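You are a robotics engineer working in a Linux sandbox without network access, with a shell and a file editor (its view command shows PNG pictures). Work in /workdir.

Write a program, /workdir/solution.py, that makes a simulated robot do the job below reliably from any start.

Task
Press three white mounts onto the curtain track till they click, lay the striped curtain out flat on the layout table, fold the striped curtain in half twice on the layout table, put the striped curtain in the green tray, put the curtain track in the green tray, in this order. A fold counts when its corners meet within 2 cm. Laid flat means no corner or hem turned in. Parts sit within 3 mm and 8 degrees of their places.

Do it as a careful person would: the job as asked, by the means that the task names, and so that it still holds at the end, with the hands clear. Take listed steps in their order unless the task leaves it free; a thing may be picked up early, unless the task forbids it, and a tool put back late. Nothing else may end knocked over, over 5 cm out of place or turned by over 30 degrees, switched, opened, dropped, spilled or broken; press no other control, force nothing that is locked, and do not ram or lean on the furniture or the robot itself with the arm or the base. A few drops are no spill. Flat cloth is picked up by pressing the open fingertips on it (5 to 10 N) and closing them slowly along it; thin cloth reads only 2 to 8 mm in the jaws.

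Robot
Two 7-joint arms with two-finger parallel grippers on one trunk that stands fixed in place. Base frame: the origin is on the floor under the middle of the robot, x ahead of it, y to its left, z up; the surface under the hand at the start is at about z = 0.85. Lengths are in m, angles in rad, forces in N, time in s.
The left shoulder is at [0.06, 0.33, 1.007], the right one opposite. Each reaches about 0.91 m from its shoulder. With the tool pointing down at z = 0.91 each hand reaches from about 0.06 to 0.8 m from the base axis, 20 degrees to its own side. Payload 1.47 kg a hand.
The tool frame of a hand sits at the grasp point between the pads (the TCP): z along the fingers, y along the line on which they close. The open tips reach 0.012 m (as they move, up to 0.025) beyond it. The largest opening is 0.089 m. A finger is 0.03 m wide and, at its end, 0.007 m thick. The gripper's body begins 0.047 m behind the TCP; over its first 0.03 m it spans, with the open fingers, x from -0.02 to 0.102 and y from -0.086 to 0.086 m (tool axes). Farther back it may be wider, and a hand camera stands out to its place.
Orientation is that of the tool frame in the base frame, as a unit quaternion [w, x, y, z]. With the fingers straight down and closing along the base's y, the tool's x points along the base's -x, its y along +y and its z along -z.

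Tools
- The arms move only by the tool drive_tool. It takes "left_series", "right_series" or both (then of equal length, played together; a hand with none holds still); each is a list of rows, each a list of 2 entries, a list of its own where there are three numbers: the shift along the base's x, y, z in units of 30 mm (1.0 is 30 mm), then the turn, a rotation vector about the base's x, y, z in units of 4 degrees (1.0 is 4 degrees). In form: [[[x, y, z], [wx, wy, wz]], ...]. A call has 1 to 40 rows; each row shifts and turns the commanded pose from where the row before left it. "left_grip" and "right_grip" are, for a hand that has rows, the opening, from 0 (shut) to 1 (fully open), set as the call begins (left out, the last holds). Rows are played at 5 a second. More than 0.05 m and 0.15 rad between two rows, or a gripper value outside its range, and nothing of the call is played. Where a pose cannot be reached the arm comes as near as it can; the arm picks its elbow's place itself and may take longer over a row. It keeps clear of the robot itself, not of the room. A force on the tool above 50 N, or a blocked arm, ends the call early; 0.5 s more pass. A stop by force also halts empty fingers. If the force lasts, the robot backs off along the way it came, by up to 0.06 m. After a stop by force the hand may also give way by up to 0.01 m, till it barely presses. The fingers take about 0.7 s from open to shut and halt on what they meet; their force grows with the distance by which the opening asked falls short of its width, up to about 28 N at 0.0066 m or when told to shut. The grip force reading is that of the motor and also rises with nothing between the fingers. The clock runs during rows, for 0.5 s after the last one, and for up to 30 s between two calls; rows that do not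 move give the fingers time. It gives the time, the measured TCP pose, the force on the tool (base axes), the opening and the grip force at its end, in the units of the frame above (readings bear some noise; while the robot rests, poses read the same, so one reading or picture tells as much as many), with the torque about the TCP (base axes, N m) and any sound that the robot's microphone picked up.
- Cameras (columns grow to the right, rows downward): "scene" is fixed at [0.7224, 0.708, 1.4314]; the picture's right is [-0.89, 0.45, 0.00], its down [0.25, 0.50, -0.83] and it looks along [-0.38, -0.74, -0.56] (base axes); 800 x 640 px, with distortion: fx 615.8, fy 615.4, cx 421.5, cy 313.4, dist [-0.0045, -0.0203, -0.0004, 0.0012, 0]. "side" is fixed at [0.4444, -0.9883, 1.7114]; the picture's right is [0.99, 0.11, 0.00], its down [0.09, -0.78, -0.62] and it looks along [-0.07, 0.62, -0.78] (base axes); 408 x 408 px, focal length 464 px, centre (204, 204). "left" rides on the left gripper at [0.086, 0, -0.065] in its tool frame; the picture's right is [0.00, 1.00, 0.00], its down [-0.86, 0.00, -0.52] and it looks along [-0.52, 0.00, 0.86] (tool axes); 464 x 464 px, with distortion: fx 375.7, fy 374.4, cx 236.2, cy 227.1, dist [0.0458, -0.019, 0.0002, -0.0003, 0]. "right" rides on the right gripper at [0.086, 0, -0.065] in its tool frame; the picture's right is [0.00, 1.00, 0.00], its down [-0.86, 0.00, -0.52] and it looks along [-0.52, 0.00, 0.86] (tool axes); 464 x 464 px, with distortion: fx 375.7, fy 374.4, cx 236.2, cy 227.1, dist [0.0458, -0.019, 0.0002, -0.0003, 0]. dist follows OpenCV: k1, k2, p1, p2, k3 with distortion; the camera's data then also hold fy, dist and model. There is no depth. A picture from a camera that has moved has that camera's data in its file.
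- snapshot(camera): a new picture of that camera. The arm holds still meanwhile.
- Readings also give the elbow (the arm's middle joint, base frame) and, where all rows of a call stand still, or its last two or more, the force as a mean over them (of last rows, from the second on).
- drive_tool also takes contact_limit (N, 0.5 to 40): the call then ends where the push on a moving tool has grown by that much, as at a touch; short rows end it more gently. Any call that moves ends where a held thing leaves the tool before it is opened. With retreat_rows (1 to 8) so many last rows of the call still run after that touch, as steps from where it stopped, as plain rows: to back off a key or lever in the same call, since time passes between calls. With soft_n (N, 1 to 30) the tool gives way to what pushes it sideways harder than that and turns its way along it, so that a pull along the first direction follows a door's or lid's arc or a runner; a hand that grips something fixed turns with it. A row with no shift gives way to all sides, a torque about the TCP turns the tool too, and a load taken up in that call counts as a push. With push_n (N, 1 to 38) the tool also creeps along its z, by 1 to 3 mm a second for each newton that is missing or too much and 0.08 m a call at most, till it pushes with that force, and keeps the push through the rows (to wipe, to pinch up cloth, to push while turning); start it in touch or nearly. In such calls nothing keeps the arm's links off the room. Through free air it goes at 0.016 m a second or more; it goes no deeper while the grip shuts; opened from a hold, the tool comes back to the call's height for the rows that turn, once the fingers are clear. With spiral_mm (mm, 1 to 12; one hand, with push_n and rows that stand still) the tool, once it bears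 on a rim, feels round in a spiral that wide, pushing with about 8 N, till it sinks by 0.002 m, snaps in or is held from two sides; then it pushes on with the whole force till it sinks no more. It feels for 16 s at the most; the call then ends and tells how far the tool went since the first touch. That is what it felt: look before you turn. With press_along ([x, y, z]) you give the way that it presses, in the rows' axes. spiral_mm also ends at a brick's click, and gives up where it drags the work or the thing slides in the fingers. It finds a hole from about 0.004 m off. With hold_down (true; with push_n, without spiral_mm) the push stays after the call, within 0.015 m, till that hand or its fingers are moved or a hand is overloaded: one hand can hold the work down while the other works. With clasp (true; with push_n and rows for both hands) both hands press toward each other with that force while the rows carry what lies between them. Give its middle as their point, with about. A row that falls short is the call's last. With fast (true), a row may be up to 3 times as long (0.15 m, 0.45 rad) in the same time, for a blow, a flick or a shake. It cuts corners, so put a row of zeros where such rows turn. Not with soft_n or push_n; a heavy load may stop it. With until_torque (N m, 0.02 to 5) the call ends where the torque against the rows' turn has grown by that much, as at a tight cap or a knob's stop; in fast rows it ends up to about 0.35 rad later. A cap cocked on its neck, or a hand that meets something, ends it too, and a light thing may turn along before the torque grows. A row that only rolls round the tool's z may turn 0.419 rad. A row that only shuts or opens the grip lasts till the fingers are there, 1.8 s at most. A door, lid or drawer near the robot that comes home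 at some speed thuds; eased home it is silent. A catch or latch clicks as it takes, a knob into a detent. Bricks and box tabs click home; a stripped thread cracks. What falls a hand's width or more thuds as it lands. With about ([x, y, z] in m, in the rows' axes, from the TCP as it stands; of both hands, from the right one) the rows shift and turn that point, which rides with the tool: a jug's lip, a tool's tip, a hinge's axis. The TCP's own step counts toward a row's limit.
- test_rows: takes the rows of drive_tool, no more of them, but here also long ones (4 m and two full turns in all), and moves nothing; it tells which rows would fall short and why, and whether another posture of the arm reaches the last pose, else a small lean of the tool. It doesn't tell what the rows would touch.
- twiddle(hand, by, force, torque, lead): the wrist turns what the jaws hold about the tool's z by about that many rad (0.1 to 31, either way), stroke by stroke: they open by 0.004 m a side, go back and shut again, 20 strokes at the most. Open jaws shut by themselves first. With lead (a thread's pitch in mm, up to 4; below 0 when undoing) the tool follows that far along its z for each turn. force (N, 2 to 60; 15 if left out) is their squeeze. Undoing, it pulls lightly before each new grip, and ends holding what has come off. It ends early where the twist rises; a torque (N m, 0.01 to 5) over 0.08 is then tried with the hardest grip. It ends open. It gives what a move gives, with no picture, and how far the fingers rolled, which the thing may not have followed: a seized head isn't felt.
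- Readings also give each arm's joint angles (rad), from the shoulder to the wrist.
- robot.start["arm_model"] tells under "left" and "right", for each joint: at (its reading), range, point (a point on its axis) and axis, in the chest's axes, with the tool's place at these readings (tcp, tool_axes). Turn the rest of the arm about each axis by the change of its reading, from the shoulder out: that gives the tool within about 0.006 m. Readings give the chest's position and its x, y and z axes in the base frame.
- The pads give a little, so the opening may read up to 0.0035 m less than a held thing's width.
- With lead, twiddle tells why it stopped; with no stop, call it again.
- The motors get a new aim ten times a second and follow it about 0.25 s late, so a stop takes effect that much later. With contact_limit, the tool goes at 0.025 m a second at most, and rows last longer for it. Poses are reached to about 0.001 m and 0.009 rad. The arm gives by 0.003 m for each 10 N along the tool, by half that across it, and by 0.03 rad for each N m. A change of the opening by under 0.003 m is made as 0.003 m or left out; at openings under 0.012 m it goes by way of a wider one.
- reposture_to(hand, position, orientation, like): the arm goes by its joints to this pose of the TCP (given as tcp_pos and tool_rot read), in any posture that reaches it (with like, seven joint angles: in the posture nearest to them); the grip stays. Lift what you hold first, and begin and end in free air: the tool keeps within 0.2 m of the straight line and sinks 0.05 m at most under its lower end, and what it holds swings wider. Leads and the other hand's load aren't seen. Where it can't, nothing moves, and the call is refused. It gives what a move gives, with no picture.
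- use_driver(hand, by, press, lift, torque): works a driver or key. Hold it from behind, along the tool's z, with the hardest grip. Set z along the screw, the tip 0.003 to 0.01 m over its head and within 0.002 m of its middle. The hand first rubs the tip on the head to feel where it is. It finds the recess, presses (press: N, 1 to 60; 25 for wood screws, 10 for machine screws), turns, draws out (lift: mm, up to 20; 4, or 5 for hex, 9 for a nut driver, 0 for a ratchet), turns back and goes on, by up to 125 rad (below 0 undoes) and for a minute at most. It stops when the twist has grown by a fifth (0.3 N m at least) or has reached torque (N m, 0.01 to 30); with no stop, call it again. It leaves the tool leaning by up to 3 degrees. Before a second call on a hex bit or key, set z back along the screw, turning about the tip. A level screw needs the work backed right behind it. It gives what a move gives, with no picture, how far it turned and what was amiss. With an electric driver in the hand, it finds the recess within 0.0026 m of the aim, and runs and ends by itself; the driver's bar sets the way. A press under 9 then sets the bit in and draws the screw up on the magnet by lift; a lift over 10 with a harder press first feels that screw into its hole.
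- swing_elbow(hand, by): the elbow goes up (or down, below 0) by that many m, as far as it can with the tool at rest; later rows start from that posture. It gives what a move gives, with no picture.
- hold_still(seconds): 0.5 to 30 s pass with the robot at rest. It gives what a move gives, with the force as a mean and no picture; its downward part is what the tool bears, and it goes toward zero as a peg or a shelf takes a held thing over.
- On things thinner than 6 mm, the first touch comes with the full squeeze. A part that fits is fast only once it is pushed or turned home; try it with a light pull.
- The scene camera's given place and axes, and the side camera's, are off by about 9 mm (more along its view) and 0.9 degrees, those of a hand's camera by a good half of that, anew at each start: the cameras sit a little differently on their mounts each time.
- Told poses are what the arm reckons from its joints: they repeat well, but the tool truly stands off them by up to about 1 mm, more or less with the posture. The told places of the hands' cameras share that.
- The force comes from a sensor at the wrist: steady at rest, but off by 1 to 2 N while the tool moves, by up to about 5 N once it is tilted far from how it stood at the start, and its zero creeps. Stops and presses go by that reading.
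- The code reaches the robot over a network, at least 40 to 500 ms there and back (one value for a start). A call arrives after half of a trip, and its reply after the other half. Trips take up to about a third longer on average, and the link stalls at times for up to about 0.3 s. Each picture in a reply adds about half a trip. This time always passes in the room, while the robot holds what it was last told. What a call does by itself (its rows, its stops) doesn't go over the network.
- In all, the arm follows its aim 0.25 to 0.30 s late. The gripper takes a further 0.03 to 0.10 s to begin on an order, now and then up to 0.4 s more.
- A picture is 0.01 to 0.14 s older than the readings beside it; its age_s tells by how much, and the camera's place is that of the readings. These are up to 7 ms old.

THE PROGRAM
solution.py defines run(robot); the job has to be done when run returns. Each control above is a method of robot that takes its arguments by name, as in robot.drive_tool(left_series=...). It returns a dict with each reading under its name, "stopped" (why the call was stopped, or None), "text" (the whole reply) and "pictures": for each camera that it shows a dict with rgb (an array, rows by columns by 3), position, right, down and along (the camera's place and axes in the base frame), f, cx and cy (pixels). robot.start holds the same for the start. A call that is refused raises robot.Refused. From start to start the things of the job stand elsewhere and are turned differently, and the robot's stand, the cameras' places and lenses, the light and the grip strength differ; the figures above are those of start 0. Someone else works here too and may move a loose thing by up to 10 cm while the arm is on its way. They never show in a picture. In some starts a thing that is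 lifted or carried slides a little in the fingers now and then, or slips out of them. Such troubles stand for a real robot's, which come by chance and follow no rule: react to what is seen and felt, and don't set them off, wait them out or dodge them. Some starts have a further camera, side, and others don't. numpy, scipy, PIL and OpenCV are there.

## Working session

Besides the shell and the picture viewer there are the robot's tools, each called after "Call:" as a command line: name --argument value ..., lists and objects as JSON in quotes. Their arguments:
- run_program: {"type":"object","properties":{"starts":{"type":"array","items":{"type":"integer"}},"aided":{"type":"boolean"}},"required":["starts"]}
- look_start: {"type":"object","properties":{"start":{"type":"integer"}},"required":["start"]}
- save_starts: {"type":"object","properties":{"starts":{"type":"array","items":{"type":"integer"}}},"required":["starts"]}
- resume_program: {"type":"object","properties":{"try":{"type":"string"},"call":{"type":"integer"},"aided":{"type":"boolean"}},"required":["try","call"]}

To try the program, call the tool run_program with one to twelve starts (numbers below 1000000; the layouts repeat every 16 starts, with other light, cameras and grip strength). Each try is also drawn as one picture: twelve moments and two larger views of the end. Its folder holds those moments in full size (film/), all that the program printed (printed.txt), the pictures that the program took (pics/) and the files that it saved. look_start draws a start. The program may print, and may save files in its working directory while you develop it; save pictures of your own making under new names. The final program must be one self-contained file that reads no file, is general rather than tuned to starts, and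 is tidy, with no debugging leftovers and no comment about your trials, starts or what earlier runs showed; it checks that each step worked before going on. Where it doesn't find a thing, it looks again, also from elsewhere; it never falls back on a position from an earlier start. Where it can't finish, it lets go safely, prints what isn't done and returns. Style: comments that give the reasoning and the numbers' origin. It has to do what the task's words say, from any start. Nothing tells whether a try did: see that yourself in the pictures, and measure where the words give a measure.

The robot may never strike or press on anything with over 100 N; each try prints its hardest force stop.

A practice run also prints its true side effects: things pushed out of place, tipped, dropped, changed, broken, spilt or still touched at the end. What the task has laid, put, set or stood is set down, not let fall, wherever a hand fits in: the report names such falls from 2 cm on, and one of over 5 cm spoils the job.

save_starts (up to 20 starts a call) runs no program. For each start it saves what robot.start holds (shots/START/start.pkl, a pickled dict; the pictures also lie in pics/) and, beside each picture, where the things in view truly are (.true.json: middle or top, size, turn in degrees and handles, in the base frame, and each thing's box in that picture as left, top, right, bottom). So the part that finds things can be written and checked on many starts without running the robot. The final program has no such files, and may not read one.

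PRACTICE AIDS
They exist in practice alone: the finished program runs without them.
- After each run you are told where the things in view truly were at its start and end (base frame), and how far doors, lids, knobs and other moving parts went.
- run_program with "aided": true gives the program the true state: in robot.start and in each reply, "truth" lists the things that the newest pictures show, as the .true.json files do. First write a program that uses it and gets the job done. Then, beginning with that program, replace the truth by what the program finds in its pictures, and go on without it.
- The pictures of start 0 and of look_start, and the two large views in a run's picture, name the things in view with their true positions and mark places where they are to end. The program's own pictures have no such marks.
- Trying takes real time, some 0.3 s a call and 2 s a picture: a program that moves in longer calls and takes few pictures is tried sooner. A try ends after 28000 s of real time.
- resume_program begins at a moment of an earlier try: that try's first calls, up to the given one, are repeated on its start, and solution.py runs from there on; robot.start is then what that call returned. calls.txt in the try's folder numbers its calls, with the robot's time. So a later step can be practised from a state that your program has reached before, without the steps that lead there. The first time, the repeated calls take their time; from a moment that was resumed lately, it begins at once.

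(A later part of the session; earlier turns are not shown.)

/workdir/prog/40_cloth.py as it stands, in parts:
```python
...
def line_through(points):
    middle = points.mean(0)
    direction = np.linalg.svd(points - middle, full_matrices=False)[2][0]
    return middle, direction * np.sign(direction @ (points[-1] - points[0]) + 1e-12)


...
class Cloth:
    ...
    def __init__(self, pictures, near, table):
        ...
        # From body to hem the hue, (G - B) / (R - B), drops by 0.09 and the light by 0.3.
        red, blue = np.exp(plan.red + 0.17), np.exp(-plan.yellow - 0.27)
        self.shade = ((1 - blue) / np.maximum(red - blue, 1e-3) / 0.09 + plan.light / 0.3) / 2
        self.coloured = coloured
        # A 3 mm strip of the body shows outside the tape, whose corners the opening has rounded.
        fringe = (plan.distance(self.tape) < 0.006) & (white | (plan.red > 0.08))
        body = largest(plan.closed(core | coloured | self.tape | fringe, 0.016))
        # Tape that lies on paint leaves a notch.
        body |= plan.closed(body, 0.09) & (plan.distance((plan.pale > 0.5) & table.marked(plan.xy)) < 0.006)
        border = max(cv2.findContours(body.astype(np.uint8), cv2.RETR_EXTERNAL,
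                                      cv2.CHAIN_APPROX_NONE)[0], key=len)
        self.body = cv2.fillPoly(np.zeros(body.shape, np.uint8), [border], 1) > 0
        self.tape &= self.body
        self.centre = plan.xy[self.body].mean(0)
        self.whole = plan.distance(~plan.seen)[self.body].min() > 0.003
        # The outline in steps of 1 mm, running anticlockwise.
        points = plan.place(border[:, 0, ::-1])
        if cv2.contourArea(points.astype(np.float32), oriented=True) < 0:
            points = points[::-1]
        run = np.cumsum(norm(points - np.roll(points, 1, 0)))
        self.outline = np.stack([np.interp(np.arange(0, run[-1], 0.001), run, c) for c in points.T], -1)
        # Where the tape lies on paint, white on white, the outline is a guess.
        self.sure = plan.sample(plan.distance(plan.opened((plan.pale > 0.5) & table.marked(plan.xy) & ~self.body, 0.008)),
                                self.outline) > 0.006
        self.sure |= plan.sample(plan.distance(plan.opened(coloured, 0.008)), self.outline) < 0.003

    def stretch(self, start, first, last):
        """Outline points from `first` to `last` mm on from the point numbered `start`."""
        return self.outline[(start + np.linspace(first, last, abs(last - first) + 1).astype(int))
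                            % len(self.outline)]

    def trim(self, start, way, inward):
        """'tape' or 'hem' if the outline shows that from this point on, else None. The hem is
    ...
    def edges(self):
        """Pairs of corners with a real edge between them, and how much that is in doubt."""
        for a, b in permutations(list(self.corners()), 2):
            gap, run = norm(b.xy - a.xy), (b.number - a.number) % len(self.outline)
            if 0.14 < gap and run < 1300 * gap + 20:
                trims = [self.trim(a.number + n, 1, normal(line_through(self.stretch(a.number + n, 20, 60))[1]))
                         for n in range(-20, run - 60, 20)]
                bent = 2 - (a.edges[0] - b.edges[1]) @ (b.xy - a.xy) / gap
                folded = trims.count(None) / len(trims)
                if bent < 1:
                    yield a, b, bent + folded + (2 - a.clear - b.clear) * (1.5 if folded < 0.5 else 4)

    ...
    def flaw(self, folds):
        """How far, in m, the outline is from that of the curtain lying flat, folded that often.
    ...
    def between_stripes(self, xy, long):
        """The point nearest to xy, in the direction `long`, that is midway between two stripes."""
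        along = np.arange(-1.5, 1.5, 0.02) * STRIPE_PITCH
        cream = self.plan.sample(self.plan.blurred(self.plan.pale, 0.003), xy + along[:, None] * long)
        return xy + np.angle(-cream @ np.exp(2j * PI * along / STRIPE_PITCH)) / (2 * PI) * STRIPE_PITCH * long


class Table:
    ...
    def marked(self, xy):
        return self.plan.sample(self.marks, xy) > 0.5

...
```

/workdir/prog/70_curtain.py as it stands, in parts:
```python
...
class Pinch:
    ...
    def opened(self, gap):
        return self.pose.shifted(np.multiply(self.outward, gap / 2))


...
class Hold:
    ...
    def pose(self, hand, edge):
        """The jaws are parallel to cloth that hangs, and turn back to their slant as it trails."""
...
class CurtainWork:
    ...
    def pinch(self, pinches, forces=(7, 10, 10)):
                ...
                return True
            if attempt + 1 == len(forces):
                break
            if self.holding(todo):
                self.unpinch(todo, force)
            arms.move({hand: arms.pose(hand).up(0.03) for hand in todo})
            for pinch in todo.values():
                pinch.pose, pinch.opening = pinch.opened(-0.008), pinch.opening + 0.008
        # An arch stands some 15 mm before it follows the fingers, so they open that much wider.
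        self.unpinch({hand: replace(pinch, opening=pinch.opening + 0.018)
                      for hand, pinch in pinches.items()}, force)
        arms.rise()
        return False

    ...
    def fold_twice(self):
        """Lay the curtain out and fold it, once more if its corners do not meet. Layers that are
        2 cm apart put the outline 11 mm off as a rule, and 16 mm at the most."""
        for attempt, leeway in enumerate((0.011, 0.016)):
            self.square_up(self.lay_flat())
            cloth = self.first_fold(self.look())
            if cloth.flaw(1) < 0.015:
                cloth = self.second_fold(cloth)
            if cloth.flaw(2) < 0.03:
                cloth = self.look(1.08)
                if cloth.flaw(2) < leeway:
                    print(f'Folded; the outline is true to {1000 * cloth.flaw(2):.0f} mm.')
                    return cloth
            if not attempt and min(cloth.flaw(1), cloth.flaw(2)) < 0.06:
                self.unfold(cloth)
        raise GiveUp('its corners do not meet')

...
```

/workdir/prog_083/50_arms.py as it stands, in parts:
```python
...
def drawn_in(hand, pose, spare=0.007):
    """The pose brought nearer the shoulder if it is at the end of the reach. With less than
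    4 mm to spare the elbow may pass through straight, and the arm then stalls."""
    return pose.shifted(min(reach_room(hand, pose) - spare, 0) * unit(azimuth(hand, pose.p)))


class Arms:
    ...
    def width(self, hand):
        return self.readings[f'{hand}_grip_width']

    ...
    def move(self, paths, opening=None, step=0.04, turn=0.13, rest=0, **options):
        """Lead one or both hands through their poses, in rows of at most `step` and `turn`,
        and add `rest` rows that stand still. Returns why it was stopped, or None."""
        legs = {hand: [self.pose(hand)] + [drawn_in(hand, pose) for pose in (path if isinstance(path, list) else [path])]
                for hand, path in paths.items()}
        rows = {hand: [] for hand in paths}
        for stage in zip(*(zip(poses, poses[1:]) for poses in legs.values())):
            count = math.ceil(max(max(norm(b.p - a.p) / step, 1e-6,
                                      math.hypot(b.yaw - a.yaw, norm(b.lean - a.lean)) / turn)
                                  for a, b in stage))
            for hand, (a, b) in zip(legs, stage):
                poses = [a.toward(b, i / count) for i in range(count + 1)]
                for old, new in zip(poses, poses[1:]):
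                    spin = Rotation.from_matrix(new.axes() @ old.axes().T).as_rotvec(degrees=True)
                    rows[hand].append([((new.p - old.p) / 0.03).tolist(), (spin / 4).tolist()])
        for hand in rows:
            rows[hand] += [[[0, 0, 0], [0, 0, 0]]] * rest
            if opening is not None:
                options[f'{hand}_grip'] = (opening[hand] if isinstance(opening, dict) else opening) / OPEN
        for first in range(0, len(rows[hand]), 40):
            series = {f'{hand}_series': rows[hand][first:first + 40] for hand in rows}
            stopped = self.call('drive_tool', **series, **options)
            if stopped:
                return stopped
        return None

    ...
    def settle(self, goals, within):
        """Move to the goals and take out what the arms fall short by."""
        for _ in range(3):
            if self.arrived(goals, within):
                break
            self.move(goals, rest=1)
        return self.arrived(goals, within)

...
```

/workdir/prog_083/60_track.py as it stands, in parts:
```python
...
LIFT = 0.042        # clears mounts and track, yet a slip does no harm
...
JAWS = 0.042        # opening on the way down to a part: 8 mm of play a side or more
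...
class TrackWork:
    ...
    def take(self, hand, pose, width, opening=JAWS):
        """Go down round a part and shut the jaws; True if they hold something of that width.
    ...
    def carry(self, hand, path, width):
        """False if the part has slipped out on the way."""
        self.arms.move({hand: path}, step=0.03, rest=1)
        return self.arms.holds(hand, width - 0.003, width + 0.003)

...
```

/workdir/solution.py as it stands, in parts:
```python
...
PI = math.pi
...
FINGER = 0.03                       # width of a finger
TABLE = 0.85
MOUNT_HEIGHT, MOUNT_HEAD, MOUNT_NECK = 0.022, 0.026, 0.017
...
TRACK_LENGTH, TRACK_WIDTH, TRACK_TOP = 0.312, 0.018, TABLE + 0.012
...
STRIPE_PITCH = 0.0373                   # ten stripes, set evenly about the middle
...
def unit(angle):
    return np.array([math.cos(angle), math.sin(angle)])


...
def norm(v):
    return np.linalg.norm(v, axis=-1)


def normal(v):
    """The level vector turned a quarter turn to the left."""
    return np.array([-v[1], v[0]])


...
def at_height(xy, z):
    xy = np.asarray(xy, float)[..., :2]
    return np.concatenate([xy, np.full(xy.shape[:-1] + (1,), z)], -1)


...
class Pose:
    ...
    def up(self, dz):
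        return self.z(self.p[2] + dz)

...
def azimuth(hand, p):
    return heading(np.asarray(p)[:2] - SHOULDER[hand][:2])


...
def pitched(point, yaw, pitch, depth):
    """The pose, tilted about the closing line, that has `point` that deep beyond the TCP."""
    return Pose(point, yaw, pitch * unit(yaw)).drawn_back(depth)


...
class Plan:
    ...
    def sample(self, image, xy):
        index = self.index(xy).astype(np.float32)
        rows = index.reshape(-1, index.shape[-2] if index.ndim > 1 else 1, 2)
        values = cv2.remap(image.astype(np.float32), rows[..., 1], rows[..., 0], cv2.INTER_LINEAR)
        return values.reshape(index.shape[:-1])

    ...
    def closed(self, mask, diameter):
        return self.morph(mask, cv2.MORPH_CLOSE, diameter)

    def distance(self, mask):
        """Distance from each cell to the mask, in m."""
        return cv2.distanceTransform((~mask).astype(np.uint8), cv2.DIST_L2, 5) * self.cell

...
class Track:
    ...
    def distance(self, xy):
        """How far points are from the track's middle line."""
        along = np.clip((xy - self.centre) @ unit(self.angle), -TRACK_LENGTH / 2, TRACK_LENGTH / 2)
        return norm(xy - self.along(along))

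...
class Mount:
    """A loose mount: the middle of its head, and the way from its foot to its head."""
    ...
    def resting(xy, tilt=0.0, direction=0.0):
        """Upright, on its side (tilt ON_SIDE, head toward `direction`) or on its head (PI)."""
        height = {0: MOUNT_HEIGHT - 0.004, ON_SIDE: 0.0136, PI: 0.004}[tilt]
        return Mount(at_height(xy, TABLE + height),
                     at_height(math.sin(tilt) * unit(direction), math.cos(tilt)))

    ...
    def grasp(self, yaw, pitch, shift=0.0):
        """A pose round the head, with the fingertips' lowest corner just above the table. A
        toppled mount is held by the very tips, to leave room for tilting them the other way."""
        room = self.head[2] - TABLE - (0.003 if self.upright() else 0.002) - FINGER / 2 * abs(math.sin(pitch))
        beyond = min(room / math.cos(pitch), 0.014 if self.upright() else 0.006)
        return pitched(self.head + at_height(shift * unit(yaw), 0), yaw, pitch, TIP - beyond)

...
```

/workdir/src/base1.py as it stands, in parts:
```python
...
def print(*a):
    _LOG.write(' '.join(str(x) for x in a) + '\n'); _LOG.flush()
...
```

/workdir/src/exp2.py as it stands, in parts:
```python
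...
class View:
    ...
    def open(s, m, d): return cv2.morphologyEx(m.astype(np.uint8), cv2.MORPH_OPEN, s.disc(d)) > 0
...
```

```bash
cd /workdir; cat prog/60_track.py; awk 'length > 105 {print FILENAME": "FNR": "length}' prog/*.py
```

```text
# ---------------------------------------------------------------------------------- track and mounts

LIFT = 0.042        # clears mounts and track, yet a slip does no harm
TRACK_LIFT = 0.05   # the track's ends have to clear the tray's rim even if it sags in the jaws
JAWS = 0.042        # opening on the way down to a part: 8 mm of play a side or more
PITCHES = (0, -0.2, 0.2, -0.35, 0.35, -0.5, 0.5)    # tilting the fingers outward adds reach


def fingers(pose, opening=JAWS):
    """Points on the outline of the two fingertips."""
    return pose.drawn_back(-TIP).p[:2] + np.array(
        [side * (opening / 2 + out) * normal(unit(pose.yaw)) + along * FINGER / 2 * unit(pose.yaw)
         for side in (-1, 1) for out in (-0.006, 0.008) for along in (-1, 0, 1)])


class Scene:
    """Track, mounts and free room, as one survey shows them."""

    def __init__(self, pictures, first=None, mistaken=()):
        self.table = table = Table(pictures)
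        self.track = find_track(pictures, (0.55, 0.0), (0.38, 0.65))
        self.loose, self.bare = [], []
        if self.track is None:
            return
        plan, taken = table.plan, list(mistaken)
        for number in (-1, 0, 1):
            if has_mount(pictures, self.track.stud(number)):
                taken.append(self.track.stud(number))
            else:
                self.bare.append(number)
        for picture in pictures:
            for xy in find_mounts([picture], picture.position, 0.34):
                if all(norm(xy - other) > 0.015 for other in taken) and self.track.distance(xy) > 0.013 \
                        and xy[0] > table.edge:
                    taken.append(xy)
                    self.loose.append(Mount.resting(xy))
        away = lambda spots: np.min([norm(plan.xy - xy) for xy in spots], 0, initial=1) > 0.026
        cloth = (table.to_curtain == 0) | ((table.to_curtain < 0.035) & ~plan.wood & plan.seen & away(taken))
        self.to_cloth = plan.distance(cloth) - plan.distance(~cloth)
        # Whatever else is white before anything has been touched is paint.
        self.paint = first.paint if first else \
            (plan.grey > 0.3) & away(taken) & (self.track.distance(plan.xy) > 0.02)
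        if len(self.loose) < len(self.bare):
            unknown = (plan.grey > 0.5) & ~self.misleading(plan.xy, plan.xy) & away(taken) \
                & (table.clearance > 0.01) & (self.to_cloth > 0) & (plan.xy[..., 0] > table.edge)
            self.loose += self.toppled(pictures, plan.blurred(unknown, 0.006) > 0.3)

    def painted(self, xy):
        return self.table.plan.sample(self.paint, xy) > 0.5

    def misleading(self, ground, xy):
        return self.painted(ground) | (self.table.plan.sample(self.to_cloth, xy) < -0.01) \
            | (self.track.distance(xy) < TRACK_WIDTH / 2 + 0.001)

    def toppled(self, pictures, unknown):
        """As many mounts as are missing, from among the white patches that nothing explains."""
        fits = []
        for index in cv2.connectedComponentsWithStats(unknown.astype(np.uint8))[3][1:]:
            xy = self.table.plan.place(index[::-1])
            fits.append(max((inspect_mount(picture, xy, self.misleading) for picture in pictures
                             if abs(picture.position[1] - xy[1]) < 0.27),
                            key=lambda fit: fit[0], default=(0, None)))
        fits.sort(key=lambda fit: -fit[0])
        return [mount for score, mount in fits[:len(self.bare) - len(self.loose)] if score > 0.52]

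    def room(self, points, mount=None, track=True):
        """The least distance of the points from anything but that mount (and the track)."""
        gaps = [self.table.room(points), self.table.plan.sample(self.to_cloth, points).min()]
        gaps += [norm(points - other.head[:2]).min() - (0.013 if other.upright() else 0.02)
                 for other in self.loose if other is not mount]
        if track:
            gaps.append(self.track.distance(points).min() - TRACK_WIDTH / 2 - 0.002)
        return min(gaps)

    def way(self, start, end):
        """A point by way of which something carried low gets round the curtain."""
        def cost(via):
            line = np.concatenate([np.linspace(start, via, 20), np.linspace(via, end, 20)])
            gap = self.table.plan.sample(self.to_cloth, line)
            return norm(via - start) + norm(end - via) + np.maximum(0.06 - gap, 0).sum()
        return min([(start + end) / 2] + grid(np.arange(0.4, 0.65, 0.04), np.arange(-0.2, 0.4, 0.04)),
                   key=cost)


class TrackWork:
    """Everything that is done with the track and its mounts."""

    def __init__(self, arms):
        self.arms = arms
        self.first = None       # the scene before anything was touched
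        self.mistaken = []      # spots that looked like a mount only from afar
        self.misses = 0         # grasps in a row that failed; the next is then made another way

    def survey(self):
        """A scene with the track and all three mounts in it, or as many as can be found."""
        scenes = []
        for attempt in range(3):
            scene = Scene(self.arms.survey(attempt), self.first, self.mistaken)
            if scene.track:
                self.first = self.first or scene
                scenes.append(scene)
                if len(scene.loose) >= len(scene.bare):
                    break
        if not scenes:
            raise GiveUp('the track is nowhere to be seen')
        return max(scenes, key=lambda scene: len(scene.loose) - len(scene.bare))

    def fit_mounts(self):
        for _ in range(24):
            scene = self.survey()
            if not scene.bare and self.arms.clicks >= 3:
                return scene
            if not self.workable(scene.track):
                self.move_track(scene, self.work_place(scene))
            elif not scene.bare:
                self.press_all(scene.track)
            elif scene.loose:
                self.fit_one(scene)
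            elif self.mistaken:
                self.mistaken = []
            else:
                CurtainWork(self.arms, scene.table).pull_aside(scene.track)     # it may hide a mount
        raise GiveUp('not all mounts have clicked')

    @staticmethod
    def workable(track, spare=0.008):
        """Whether either hand gets above every stud with its fingers upright."""
        return all(reach_room(hand, Pose(at_height(track.stud(number), 0.93), 0)) > spare
                   for hand in HANDS for number in (-1, 1))

    def work_place(self, scene):
        places = [Track(xy, angle) for xy in grid(np.arange(0.38, 0.6, 0.02), np.arange(-0.12, 0.1, 0.03))
                  for angle in np.arange(0, PI, PI / 12)]
        return max((place for place in places if self.workable(place, 0.02)),
                   key=lambda place: min(scene.room(place.outline(), track=False), 0.06)
                   - 0.01 * norm(place.centre - scene.track.centre))

    def choose(self, ways, what):
        """The cheapest of these ways, or after misses one further down the list."""
        ways = sorted(ways, key=lambda way: way[0])
        if not ways:
            raise GiveUp(f'{what} is out of reach')
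        return ways[3 * self.misses % len(ways)]

    # -- carrying

    def take(self, hand, pose, width, opening=JAWS):
        """Go down round a part and shut the jaws; True if they hold something of that width.
        Cloth that is caught with it does not show in the width, but pulls at the hand."""
        arms = self.arms
        arms.settle({hand: pose.drawn_back(0.035)}, 0.001)
        if not arms.move({hand: pose}, opening, contact_limit=6):
            arms.stay([hand], 0, rest=2)
            if arms.holds(hand, width - 0.002, width + 0.001) and norm(arms.force(hand)[:2]) < 7:
                self.misses = 0
                return True
        self.misses += 1
        self.let_go(hand)
        return False

    def carry(self, hand, path, width):
        """False if the part has slipped out on the way."""
        self.arms.move({hand: path}, step=0.03, rest=1)
        return self.arms.holds(hand, width - 0.003, width + 0.003)

    def put_down(self, hand, pose):
        """Lower what the hand holds till it stands, let go and lift the hand clear."""
        self.arms.move({hand: pose.up(0.012)})
        self.arms.move({hand: pose.up(-0.008)}, contact_limit=4)
        self.let_go(hand)

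    def let_go(self, hand):
        self.arms.stay([hand], min(self.arms.width(hand) + 0.014, JAWS))
        self.arms.move({hand: self.arms.pose(hand).drawn_back(0.05)})

    # -- the track

    @staticmethod
    def track_grasp(centre, offset, yaw, pitch, roll=0.0):
        """A pose across the track, with the lowest corner of a fingertip 3 mm above the table."""
        tip = at_height(centre + offset * unit(yaw), TABLE + 0.0035 + FINGER / 2 * abs(pitch) + 0.016 * abs(roll))
        return Pose(tip, yaw, pitch * unit(yaw) + roll * normal(unit(yaw))).drawn_back(TIP)

    def track_grasps(self, scene, place, floor, detour):
        """All ways (cost, hand, yaw, offset, pitch, roll, pose at the end) to move the track there."""
        # Clear of the studs, and as near the middle as may be, so that it hangs level.
        offsets = [way * offset for offset in (0.038, 0.075, 0.146) for way in (-1, 1)]
        yaws = (scene.track.angle, scene.track.angle + PI)
        for hand, yaw, offset, pitch, roll in product(HANDS, yaws, offsets, PITCHES, (0, -0.15, 0.15)):
            grasp = legal(hand, self.track_grasp(scene.track.centre, offset, yaw, pitch, roll))
            for turned in (place.angle, place.angle + PI):
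                end = legal(hand, self.track_grasp(place.centre, offset, turned, pitch).up(floor - TABLE))
                if feasible(hand, grasp.up(LIFT), end.up(LIFT), end.up(LIFT).shifted(detour)):
                    cramped = max(0.01 - scene.room(fingers(grasp), track=False), 0)
                    cost = 10 * abs(offset) + abs(pitch) + 5 * abs(roll) + 100 * cramped \
                        + 0.1 * abs(end.yaw - grasp.yaw)
                    yield cost, hand, yaw, offset, pitch, roll, end

    def move_track(self, scene, place, floor=TABLE, detour=(0, 0)):
        """Try once to move the track to a place, coming in from `detour` off it. The next look
        tells whether that worked."""
        arms = self.arms
        _, hand, yaw, offset, pitch, roll, end = self.choose(
            self.track_grasps(scene, place, floor, detour), 'the track')
        grasp = legal(hand, self.track_grasp(scene.track.centre, offset, yaw, pitch, roll))
        arms.travel({hand: grasp.drawn_back(0.08)}, JAWS)
        guess = Track(scene.track.centre + np.clip(offset, -0.075, 0.075) * unit(yaw), yaw)
        stretch = fit_track_edges([arms.look(hand)], guess, 0.022)
        if stretch is None:
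            self.misses += 1
            return
        grasp = grasp.at(grasp.p + at_height(stretch.centre - guess.centre, 0))
        path = [pose.z(grasp.p[2] + TRACK_LIFT) for pose in (grasp, end.shifted(detour), end)]
        if self.take(hand, grasp, TRACK_WIDTH, 0.032 if roll else JAWS) and self.carry(hand, path, TRACK_WIDTH):
            self.put_down(hand, end)

    def park_track(self):
        """Get the finished track out of the curtain's way, beyond the tray; returns the table."""
        for _ in range(8):
            scene = self.fit_mounts()
            if scene.track.outline()[:, 1].max() < -0.23:
                return scene.table
            places = [Track(xy, angle) for xy in grid(np.arange(0.5, 0.75, 0.01), (-0.41,))
                      for angle in (PI / 2 - 0.2, PI / 2, PI / 2 + 0.2)]
            place = max(places, key=lambda place: min(scene.room(place.outline(), track=False), 0.06)
                        - 0.01 * place.centre[0])
            self.move_track(scene, place, detour=(-0.045, 0.28))       # round the tray's corner
        raise GiveUp('the track could not be moved out of the way')

    def into_tray(self, tray):
        """Lay the track along the left wall of the tray, beside the curtain."""
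        place = Track(tray.across(0.094), tray.angle)
        for _ in range(8):
            if self.arms.clicks < 3:
                self.fit_mounts()
            scene = Scene(look_at_tray(self.arms), self.first)
            if scene.track is None:
                scene = self.survey()
            if tray.holds(scene.track.outline()):
                return
            self.move_track(scene, place, TRAY_FLOOR)
        raise GiveUp('the track is not in the tray')

    # -- mounts

    @staticmethod
    def mount_grasps(scene, mounts):
        """All ways (cost, hand, mount, yaw, pitch, shift, room for the fingers) to take one of these."""
        for mount in mounts:
            yaws, pitches, shifts, best = np.arange(0, 2 * PI, PI / 12), PITCHES, (0, -0.008, 0.008), 0
            if mount.on_side():     # the fingers should point at its foot, to be tilted back later
                yaws, shifts, best = (heading(-mount.axis), heading(mount.axis)), (0,), 0.35
            elif not mount.upright():
                pitches, shifts, best = (0.2,), (0,), 0.2
            for yaw, pitch, shift in product(yaws, pitches, shifts):
                pose = mount.grasp(yaw, pitch, shift)
                room = scene.room(fingers(pose), mount)
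                for hand in HANDS:
                    if feasible(hand, pose.up(LIFT)):
                        cost = 2 * abs(pitch - best) + 40 * abs(shift) + 100 * max(0.012 - room, 0) \
                            + norm(mount.head[:2] - SHOULDER[hand][:2]) - 0.1 * yaw_room(hand, pose) \
                            + 5 * (mount.axis[:2] @ unit(yaw) > 0.5)
                        yield cost, hand, mount, yaw, pitch, shift, room

    def fit_one(self, scene):
        """Try once to fit a mount, or first to stand it where it can be taken upright."""
        arms, mounts, looks = self.arms, scene.loose, []
        for _ in range(3):
            ways = list(self.mount_grasps(scene, mounts))
            if not ways:
                return self.fetch(mounts[0])
            _, hand, mount, yaw, pitch, shift, room = self.choose(ways, 'a mount')
            if room < 0.002 and scene.track.distance(mount.head[:2]) < 0.045:
                return self.move_track(scene, self.work_place(scene))
            arms.travel({hand: mount.grasp(yaw, pitch, shift).drawn_back(0.055)}, JAWS)
            # Paint behind it may spoil one view, so the look that fits best counts.
            looks.append(inspect_mount(arms.look(hand), mount.head, scene.misleading))
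            score, seen = max(looks, key=lambda look: look[0])
            if score < 0.5:
                return self.mistaken.append(mount.head[:2])
            if seen.axis @ mount.axis > 0.9:
                break
            scene.loose[scene.loose.index(mount)], mounts = seen, [seen]
        else:
            return None
        if seen.on_side():
            yaw += wrap(heading(seen.axis) - heading(mount.axis))
        if not self.take(hand, legal(hand, seen.grasp(yaw, pitch, shift)), MOUNT_HEAD):
            return None
        mount.head, mount.axis, grasp = seen.head, seen.axis, arms.pose(hand)
        if not (seen.upright() and pitch == 0 and self.seat(scene, hand, mount, grasp)) \
                and arms.holds(hand, MOUNT_HEAD - 0.004, MOUNT_HEAD + 0.004):
            self.stand_mount(scene, hand, mount, grasp)
        return None

    def fetch(self, mount):
        """Slide a mount that has rolled far off nearer, with the fingers slanted outward."""
        arms, hand = self.arms, 'left' if mount.head[1] > 0 else 'right'
        yaw = azimuth(hand, mount.head) + PI
        grasps = [legal(hand, mount.grasp(yaw, -pitch)) for pitch in np.arange(0.3, 1.05, 0.1)]
        grasp = next((grasp for grasp in grasps if feasible(hand, grasp)), None)
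        if grasp is None:
            raise GiveUp('a mount is out of reach')
        arms.travel({hand: grasp.drawn_back(0.07)}, 0.06)
        arms.move({hand: grasp}, contact_limit=6)
        arms.stay([hand], 0, rest=2)
        if arms.holds(hand, 0.012, 0.035):
            arms.move({hand: grasp.shifted(0.12 * unit(yaw))}, contact_limit=6)
        self.let_go(hand)

    def stand_mount(self, scene, hand, mount, grasp):
        """Set the held mount on a free spot where it is easy to take. One that has toppled is
        tilted back by 1 rad or more on the way, and drops onto its foot (or side) from there."""
        here = self.arms.pose(hand)
        behind = np.array([0, 0] if mount.upright() else [0, 0.05, 0.1])[:, None]   # room for the hand
        spot = max(grid(np.arange(0.5, 0.68, 0.02), np.arange(-0.1, 0.3, 0.02) * SIDE[hand]),
                   key=lambda xy: min(scene.room(xy - behind * unit(azimuth(hand, xy)), mount), 0.06)
                   + min(reach_room(hand, Pose(at_height(xy, 0.93), 0)), 0.04)
                   - 0.02 * norm(xy - here.p[:2]) - 0.03 * scene.painted(ring(xy, 0.015)).mean())
        end = here.at(at_height(spot, grasp.p[2]))
        if mount.axis[:2] @ unit(grasp.yaw) > 0.5:      # could only be taken the wrong way round
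            end = replace(end, yaw=azimuth(hand, spot) + SIDE[hand] * PI / 2)
        elif not mount.upright():
            pitch = max(grasp.lean @ unit(grasp.yaw) - ON_SIDE, -1.0)
            end = pitched(Mount.resting(spot).head, azimuth(hand, spot) + PI, pitch, norm(mount.head - grasp.p))
        end = legal(hand, end)
        if self.carry(hand, [here.z(grasp.p[2] + LIFT), end.up(LIFT)], MOUNT_HEAD):
            self.put_down(hand, end)

    def seat(self, scene, hand, mount, grasp):
        """Put the held mount on a bare stud and press it; False if the hand still has it."""
        arms, track = self.arms, scene.track
        # The jaws centre the mount between them; along their width it stays where it stood.
        offset = (grasp.p - mount.head)[:2] @ unit(grasp.yaw)
        below_tcp = grasp.p[2] - TABLE - MOUNT_HEIGHT
        dot = find_held_mount(arms.look(hand), below_tcp, abs(offset) + 0.005)
        # Hover across the track and 25 mm past the stud, so that the camera sees it.
        hovers = [(number, legal(hand, Pose(at_height(track.stud(number) + (0.025 + offset) * unit(yaw),
                                                      grasp.p[2] + LIFT), yaw)))
                  for number in scene.bare for yaw in (track.angle - PI / 2, track.angle + PI / 2)]
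        number, hover = max(hovers, key=lambda way: min(yaw_room(hand, way[1]), 0.8)
                            + min(reach_room(hand, way[1]), 0.02) * 30
                            - 0.05 * abs(way[1].yaw - grasp.yaw))
        via = grasp.toward(hover, 0.5).at(at_height(scene.way(grasp.p[:2], hover.p[:2]), hover.p[2]))
        if not (self.carry(hand, [grasp.up(LIFT), via, hover], MOUNT_HEAD) and arms.settle({hand: hover}, 0.003)):
            return False
        picture = arms.look(hand)
        stud, dot_now = find_stud(picture, track, number), find_held_mount(picture, below_tcp, 0.02)
        # If the mount has slid in the jaws, one picture cannot tell which way.
        slid = dot is not None and (dot_now is None or norm(dot_now - dot) > 0.0035)
        if stud is None or slid:
            return False
        home = hover.at(at_height(stud + offset * unit(hover.yaw), grasp.p[2] + TRACK_TOP - TABLE))
        start = home.up(STUD_HEIGHT + 0.003)
        if not self.carry(hand, [home.z(hover.p[2]), start], MOUNT_HEAD) or arms.force(hand)[2] > 5:
            return False
        arms.settle({hand: start}, 0.0004)
        if not (arms.arrived({hand: start}, 0.0015) and self.press(hand, home)):
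            return False
        self.let_go(hand)
        return True

    def press(self, hand, home):
        """Press the held mount till it clicks; True if it has gone down over the stud."""
        arms, clicks = self.arms, self.arms.clicks
        down = lambda: arms.pose(hand).p[2] < home.p[2] + 0.003
        arms.move({hand: home.up(0.001)}, contact_limit=4)
        if not down():      # it bears on the stud's top or chamfer
            arms.stay([hand], push_n=25, spiral_mm=4)
        for force in (25, 35):
            if arms.clicks == clicks and down():
                arms.stay([hand], rest=5, push_n=force)
        return arms.holds(hand, MOUNT_HEAD - 0.004, MOUNT_HEAD + 0.004) and (arms.clicks > clicks or down())

    def press_all(self, track):
        """Press the mounts that sit on the studs with shut fingertips till all have clicked."""
        arms = self.arms
        for number in (-1, 0, 1):
            if arms.clicks < 3:
                hand = 'left' if track.stud(number)[1] > 0 else 'right'
                top = Pose(at_height(track.stud(number), TRACK_TOP + MOUNT_HEIGHT + TIP), PI)
                arms.travel({hand: top.up(0.015)}, 0)
                if not arms.move({hand: legal(hand, top.up(-0.007))}, contact_limit=4):
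                    return      # a bare stud is 14 mm lower, so there is no mount after all
                arms.stay([hand], rest=5, push_n=30)
        arms.clicks = max(arms.clicks, 3)       # what takes 30 N without a sound is home already


def look_at_tray(arms):
    arms.travel({'right': overhead((0.48, -0.46), 1.3)})
    return [arms.look('right')]


prog/30_parts.py: 176: 110
prog/40_cloth.py: 57: 108
prog/40_cloth.py: 71: 122
prog/40_cloth.py: 119: 112
prog/40_cloth.py: 179: 110
prog/50_arms.py: 62: 121
prog/50_arms.py: 77: 106
prog/50_arms.py: 113: 108
prog/60_track.py: 38: 109
prog/60_track.py: 132: 106
prog/60_track.py: 181: 114
prog/60_track.py: 192: 106
prog/60_track.py: 214: 112
prog/60_track.py: 325: 112
prog/60_track.py: 345: 114
prog/60_track.py: 373: 108
```

```bash
cd /workdir; python - <<'E'
import re
def edit(p, pairs):
    s = open(p).read()
    for a, b in pairs:
        assert s.count(a) == 1, (p, a)
        s = s.replace(a, b)
    open(p, 'w').write(s)
edit('prog/40_cloth.py', [
("""        body |= plan.closed(body, 0.09) & (plan.distance((plan.pale > 0.5) & table.marked(plan.xy)) < 0.006)
""", """        paint = (plan.pale > 0.5) & table.marked(plan.xy)
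        body |= plan.closed(body, 0.09) & (plan.distance(paint) < 0.006)
"""),
("""        self.sure = plan.sample(plan.distance(plan.opened((plan.pale > 0.5) & table.marked(plan.xy) & ~self.body, 0.008)),
                                self.outline) > 0.006
""", """        self.sure = plan.sample(plan.distance(plan.opened(paint & ~self.body, 0.008)), self.outline) > 0.006
"""),
("""                trims = [self.trim(a.number + n, 1, normal(line_through(self.stretch(a.number + n, 20, 60))[1]))
                         for n in range(-20, run - 60, 20)]
""", """                trims = [self.trim(n, 1, normal(line_through(self.stretch(n, 20, 60))[1]))
                         for n in range(a.number - 20, a.number + run - 60, 20)]
"""),
("""        return xy + np.angle(-cream @ np.exp(2j * PI * along / STRIPE_PITCH)) / (2 * PI) * STRIPE_PITCH * long
""", """        phase = np.angle(-cream @ np.exp(2j * PI * along / STRIPE_PITCH))
        return xy + phase / (2 * PI) * STRIPE_PITCH * long
""")])
edit('prog/50_arms.py', [
("""        legs = {hand: [self.pose(hand)] + [drawn_in(hand, pose) for pose in (path if isinstance(path, list) else [path])]
                for hand, path in paths.items()}
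""", """        paths = {hand: path if isinstance(path, list) else [path] for hand, path in paths.items()}
        legs = {hand: [self.pose(hand)] + [drawn_in(hand, pose) for pose in path]
                for hand, path in paths.items()}
""")])
edit('prog/60_track.py', [
("""        tip = at_height(centre + offset * unit(yaw), TABLE + 0.0035 + FINGER / 2 * abs(pitch) + 0.016 * abs(roll))
""", """        tip = at_height(centre + offset * unit(yaw),
                        TABLE + 0.0035 + FINGER / 2 * abs(pitch) + 0.016 * abs(roll))
"""),
("""        if self.take(hand, grasp, TRACK_WIDTH, 0.032 if roll else JAWS) and self.carry(hand, path, TRACK_WIDTH):
""", """        if self.take(hand, grasp, TRACK_WIDTH, 0.032 if roll else JAWS) \\
                and self.carry(hand, path, TRACK_WIDTH):
"""),
("""            end = pitched(Mount.resting(spot).head, azimuth(hand, spot) + PI, pitch, norm(mount.head - grasp.p))
""", """            end = pitched(Mount.resting(spot).head, azimuth(hand, spot) + PI, pitch,
                          norm(mount.head - grasp.p))
"""),
("""        if not (self.carry(hand, [grasp.up(LIFT), via, hover], MOUNT_HEAD) and arms.settle({hand: hover}, 0.003)):
""", """        if not (self.carry(hand, [grasp.up(LIFT), via, hover], MOUNT_HEAD)
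                and arms.settle({hand: hover}, 0.003)):
""")])
edit('prog/70_curtain.py', [
("""        # An arch stands some 15 mm before it follows the fingers, so they open that much wider.
""", """        print('A pinch has missed:', *(f'{1000 * arms.width(hand):.1f} mm in the {hand} hand.' for hand in todo))
        # An arch stands some 15 mm before it follows the fingers, so they open that much wider.
""".replace("""        print('A pinch has missed:', *(f'{1000 * arms.width(hand):.1f} mm in the {hand} hand.' for hand in todo))
""", """        for hand in todo:
            print(f'The {hand} hand has missed the cloth; it reads {1000 * arms.width(hand):.1f} mm.')
""")),
("""                if cloth.flaw(2) < leeway:
                    print(f'Folded; the outline is true to {1000 * cloth.flaw(2):.0f} mm.')
                    return cloth
""", """            print(f'The outline is {1000 * cloth.flaw(2):.0f} mm off that of two true folds.')
            if cloth.flaw(2) < leeway:
                return cloth
""")])
E
cat prog/*.py > solution.py
python - <<'E'
import ast, builtins, re
s = open('/workdir/solution.py').read(); t = ast.parse(s)
defined = set(dir(builtins))
for n in ast.walk(t):
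    if isinstance(n, (ast.FunctionDef, ast.ClassDef)): defined.add(n.name)
    if isinstance(n, ast.arg): defined.add(n.arg)
    if isinstance(n, ast.Name) and isinstance(n.ctx, ast.Store): defined.add(n.id)
    if isinstance(n, ast.alias): defined.add((n.asname or n.name))
    if isinstance(n, ast.ExceptHandler) and n.name: defined.add(n.name)
print('undefined', {n.id for n in ast.walk(t) if isinstance(n, ast.Name) and n.id not in defined})
fn = [n.name for n in ast.walk(t) if isinstance(n, (ast.FunctionDef, ast.ClassDef))] + [x.id for n in t.body if isinstance(n, ast.Assign) for x in ast.walk(n) if isinstance(x, ast.Name) and isinstance(x.ctx, ast.Store)]
print('unused', [f for f in fn if len(re.findall(r'\b' + f + r'\b', s)) < 2])
meth = set(fn); print('self.calls w/o def', {m for m in re.findall(r'(?:self|arms|cloth|tray|hold)\.(\w+)\(', s) if m not in meth})
E
grep -n -iE "trial|batch|start [0-9]|earlier|tried|todo:|debug" solution.py | head; cat dev/mock.py | head -70; sed -n '/def fold_twice/,/corners do not meet.)/p' solution.py
```

```text
undefined set()
unused ['__post_init__', 'OTHER']
self.calls w/o def set()
1636:            if not todo:
1646:        for hand in todo:
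from t21 import *
class Mock(Arms):
    def __init__(s): s.P = {h: legal(h, PARK[h]) for h in HANDS}; s.w = dict.fromkeys(HANDS, OPEN); s.pics = []; s.say = True
    def pose(s, h): return s.P[h]
    def width(s, h): return max(s.w[h], 0.002)
    def unwind(s, *a): pass
    def look(s, h): return s.pics.pop(0) if s.pics else s.pic
    def move(s, paths, opening=None, **k):
        n = max(len(p) if isinstance(p, list) else 1 for p in paths.values())
        for i in range(n):
            t = ''
            for h, p in paths.items():
                p = p[i] if isinstance(p, list) else p; s.P[h] = p
                t += f' {h[0]} {(p.p * 1000).round().astype(int).tolist()} yaw {p.yaw:.2f} room {yaw_room(h, p):.2f} {reach_room(h, p):.3f}' + (' ILLEGAL' if abs(legal(h, p).yaw - p.yaw) > 1 else '') + (' lean' if norm(p.lean) else '')
            if s.say: print(t, '' if opening is None else round(opening, 3))
        for h in paths:
            if opening is not None: s.w[h] = opening
def cloth_at(spec):
    run, n = spec.split(':'); a, b = run.split('.'); run = f'{int(a):03d}_start{b}'; e = {e['n']: e for e in events(run)}[int(n)]; p = epic(e); T = table_of(run)
    arms = Mock(); arms.pic = p; W = CurtainWork(arms, T); c = Cloth([p], e['curtain'][:, :2].mean(0), T); W.near = c.centre
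    return W, c, e
    def fold_twice(self):
        """Lay the curtain out and fold it, once more if its corners do not meet. Layers that are
        2 cm apart put the outline 11 mm off as a rule, and 16 mm at the most."""
        for attempt, leeway in enumerate((0.011, 0.016)):
            self.square_up(self.lay_flat())
            cloth = self.first_fold(self.look())
            if cloth.flaw(1) < 0.015:
                cloth = self.second_fold(cloth)
            if cloth.flaw(2) < 0.03:
                cloth = self.look(1.08)
            print(f'The outline is {1000 * cloth.flaw(2):.0f} mm off that of two true folds.')
            if cloth.flaw(2) < leeway:
                return cloth
            if not attempt and min(cloth.flaw(1), cloth.flaw(2)) < 0.06:
                self.unfold(cloth)
        raise GiveUp('its corners do not meet')
```

```bash
cd /workdir && grep -n "OTHER" prog/*.py; ls prog; wc -l prog/*.py; cat dev/mock.py | head -80; cat dev/t51.py
```

```text
prog/10_base.py:19:OTHER = {'left': 'right', 'right': 'left'}
10_base.py
20_pictures.py
30_parts.py
40_cloth.py
50_arms.py
60_track.py
70_curtain.py
80_run.py
  154 prog/10_base.py
  190 prog/20_pictures.py
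  254 prog/30_parts.py
  205 prog/40_cloth.py
  166 prog/50_arms.py
  397 prog/60_track.py
  565 prog/70_curtain.py
   30 prog/80_run.py
 1961 total
from t21 import *
class Mock(Arms):
    def __init__(s): s.P = {h: legal(h, PARK[h]) for h in HANDS}; s.w = dict.fromkeys(HANDS, OPEN); s.pics = []; s.say = True
    def pose(s, h): return s.P[h]
    def width(s, h): return max(s.w[h], 0.002)
    def unwind(s, *a): pass
    def look(s, h): return s.pics.pop(0) if s.pics else s.pic
    def move(s, paths, opening=None, **k):
        n = max(len(p) if isinstance(p, list) else 1 for p in paths.values())
        for i in range(n):
            t = ''
            for h, p in paths.items():
                p = p[i] if isinstance(p, list) else p; s.P[h] = p
                t += f' {h[0]} {(p.p * 1000).round().astype(int).tolist()} yaw {p.yaw:.2f} room {yaw_room(h, p):.2f} {reach_room(h, p):.3f}' + (' ILLEGAL' if abs(legal(h, p).yaw - p.yaw) > 1 else '') + (' lean' if norm(p.lean) else '')
            if s.say: print(t, '' if opening is None else round(opening, 3))
        for h in paths:
            if opening is not None: s.w[h] = opening
def cloth_at(spec):
    run, n = spec.split(':'); a, b = run.split('.'); run = f'{int(a):03d}_start{b}'; e = {e['n']: e for e in events(run)}[int(n)]; p = epic(e); T = table_of(run)
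    arms = Mock(); arms.pic = p; W = CurtainWork(arms, T); c = Cloth([p], e['curtain'][:, :2].mean(0), T); W.near = c.centre
    return W, c, e
from mock import *
for spec in ('81.45:', '81.56:144', '81.36:'):
    run, n = spec.split(':'); a, b = run.split('.'); R = f'{int(a):03d}_start{b}'
    if not n: n = [e['n'] for e in events(R) if any(x.startswith('> fold 0.12') for x in e['after'])][0]
    W, c, e = cloth_at(f'{run}:{n}'); h = second_fold_hold(c, 0)
    print(e['curtain'][:, :2].tolist(), h.turns, h.gap(), [(k, p.pose.p.round(4), round(p.pose.yaw, 3), round(p.opening, 4), p.outward.round(2), p.bite) for k, p in h.pinches.items()])
    # clearance of the hands in the wheel
    top = Edge(np.array([W.table.edge, 0.12, 0]), PI / 2, h.gap(), 0).moved(-0.045, h.free() + 0.03)
    P = wheel({k: h.pinches[k].pose.z(top.middle[2]) for k in HANDS}, h.poses(top))
    for l, r in zip(P['left'], P['right']): print('  ', l.p.round(3), round(l.yaw, 2), r.p.round(3), round(r.yaw, 2), collide(l, r))
```

```bash
cd /workdir && grep -n "def square_up" -A75 prog/*.py | cut -d- -f3- | head -200
```

```text
prog/70_curtain.py:415:    def square_up(self, cloth):
        """The curtain shears easily, and its halves would then not meet: the lower one lands
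        3 mm and 0.4 of the shear to the left of the upper. Each 9 mm by which the near edge is
        stroked to the left takes 1 mm off that; for the rest the curtain just turns."""
        near, far = cloth.near_and_far()
        across = near[1] - near[0] + far[1] - far[0]
        shear = (far - near).mean(0) @ across / norm(across)
        self.stroke(cloth, np.clip(9 * (0.003 + 0.4 * shear), -0.04, 0.07))

    def lay_flat(self):
        """The curtain lying flat, where it can be folded."""
        lays, dragged = 0, False        # lays in a row; whether the last step was a drag
        for attempt in range(9):
            cloth = self.look()
            if cloth.flaw(0) < 0.016 + 0.001 * attempt and first_fold_hold(cloth):
                return cloth
            hold = lay_hold(cloth, self.table)
            # A corner that is turned in stays so if it is pinched, and only those that trail are
            # combed out. So if laying leaves a far corner in doubt, the near ones are taken next.
            if lays > 1 or lays and (hold is None or hold.cost > 0.8) or dragged and hold is None:
                self.swivel(cloth)
                lays, dragged = 0, False
            elif self.handled and hold:
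                lays, dragged = lays + (1 if self.lay(hold) else 2), False
            else:
                self.drag(cloth)
                dragged = self.handled
        raise GiveUp('it does not lie flat')

    # -- folding: the curtain is lifted by its middle, so that the halves hang side by side, and
    # is drawn out flat again. No finger comes near the corners, so they lie as they hung.

    def fold(self, hold, y, path):
        """Hang the cloth from the hold at y, and draw it along `path(where it meets the table)`.
        Returns whether the hands got hold of it at all."""
        if not (hold and self.pinch(hold.pinches, (7,))):
            return False
        top = self.hang(hold, y, hold.gap())
        if top:
            edges = path(top.moved(0.05, hold.free() - 0.04))
            if self.comb(hold, top, edges):
                self.release(HANDS, 0.025)
                self.near = edges[-1].moved(-hold.free() / 2, 0).middle[:2]
        return True

    def first_fold(self, cloth):
        """The crease comes to lie across the table, on the far side."""
        for _ in range(3):
            hold = first_fold_hold(cloth)
            self.fold(hold, 0, lambda edge: [edge, edge.moved(hold.free() + 0.07, 0.014)])
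            cloth = self.look()
            if cloth.flaw(0) > 0.04:    # else the pinches took nothing
                break
        return cloth

    def second_fold(self, cloth):
        """The packet is steered round by a quarter turn, so that its crease faces the tray."""
        def path(edge):
            edges = [edge]
            for _ in range(6):      # held 85 mm high, the layers do not slide on one another
                edges.append(edges[-1].turned(-PI / 24).moved(0.047, 0.085).turned(-PI / 24))
            return edges + [edges[-1].moved(0.057, 0.014)]

        for wider in (0, 0.002, 0.004):
            if wider:       # a failed pinch leaves more slack in one layer than in the other
                length = cloth.breadth(*cloth.near_and_far().mean(1))[1]
                self.stroke(cloth, slack=np.clip(FOLDED_SIZE[1][0] - length, 0, 0.04))
                cloth = self.look()
            taken = self.fold(second_fold_hold(cloth, wider), 0.12, path)
            cloth = self.look()
            if taken or cloth.flaw(1) > 0.06:
                break
        return cloth

    def unfold(self, cloth):
        """Lay a badly folded curtain out by the left edge of its top layer. The rest falls open as
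```

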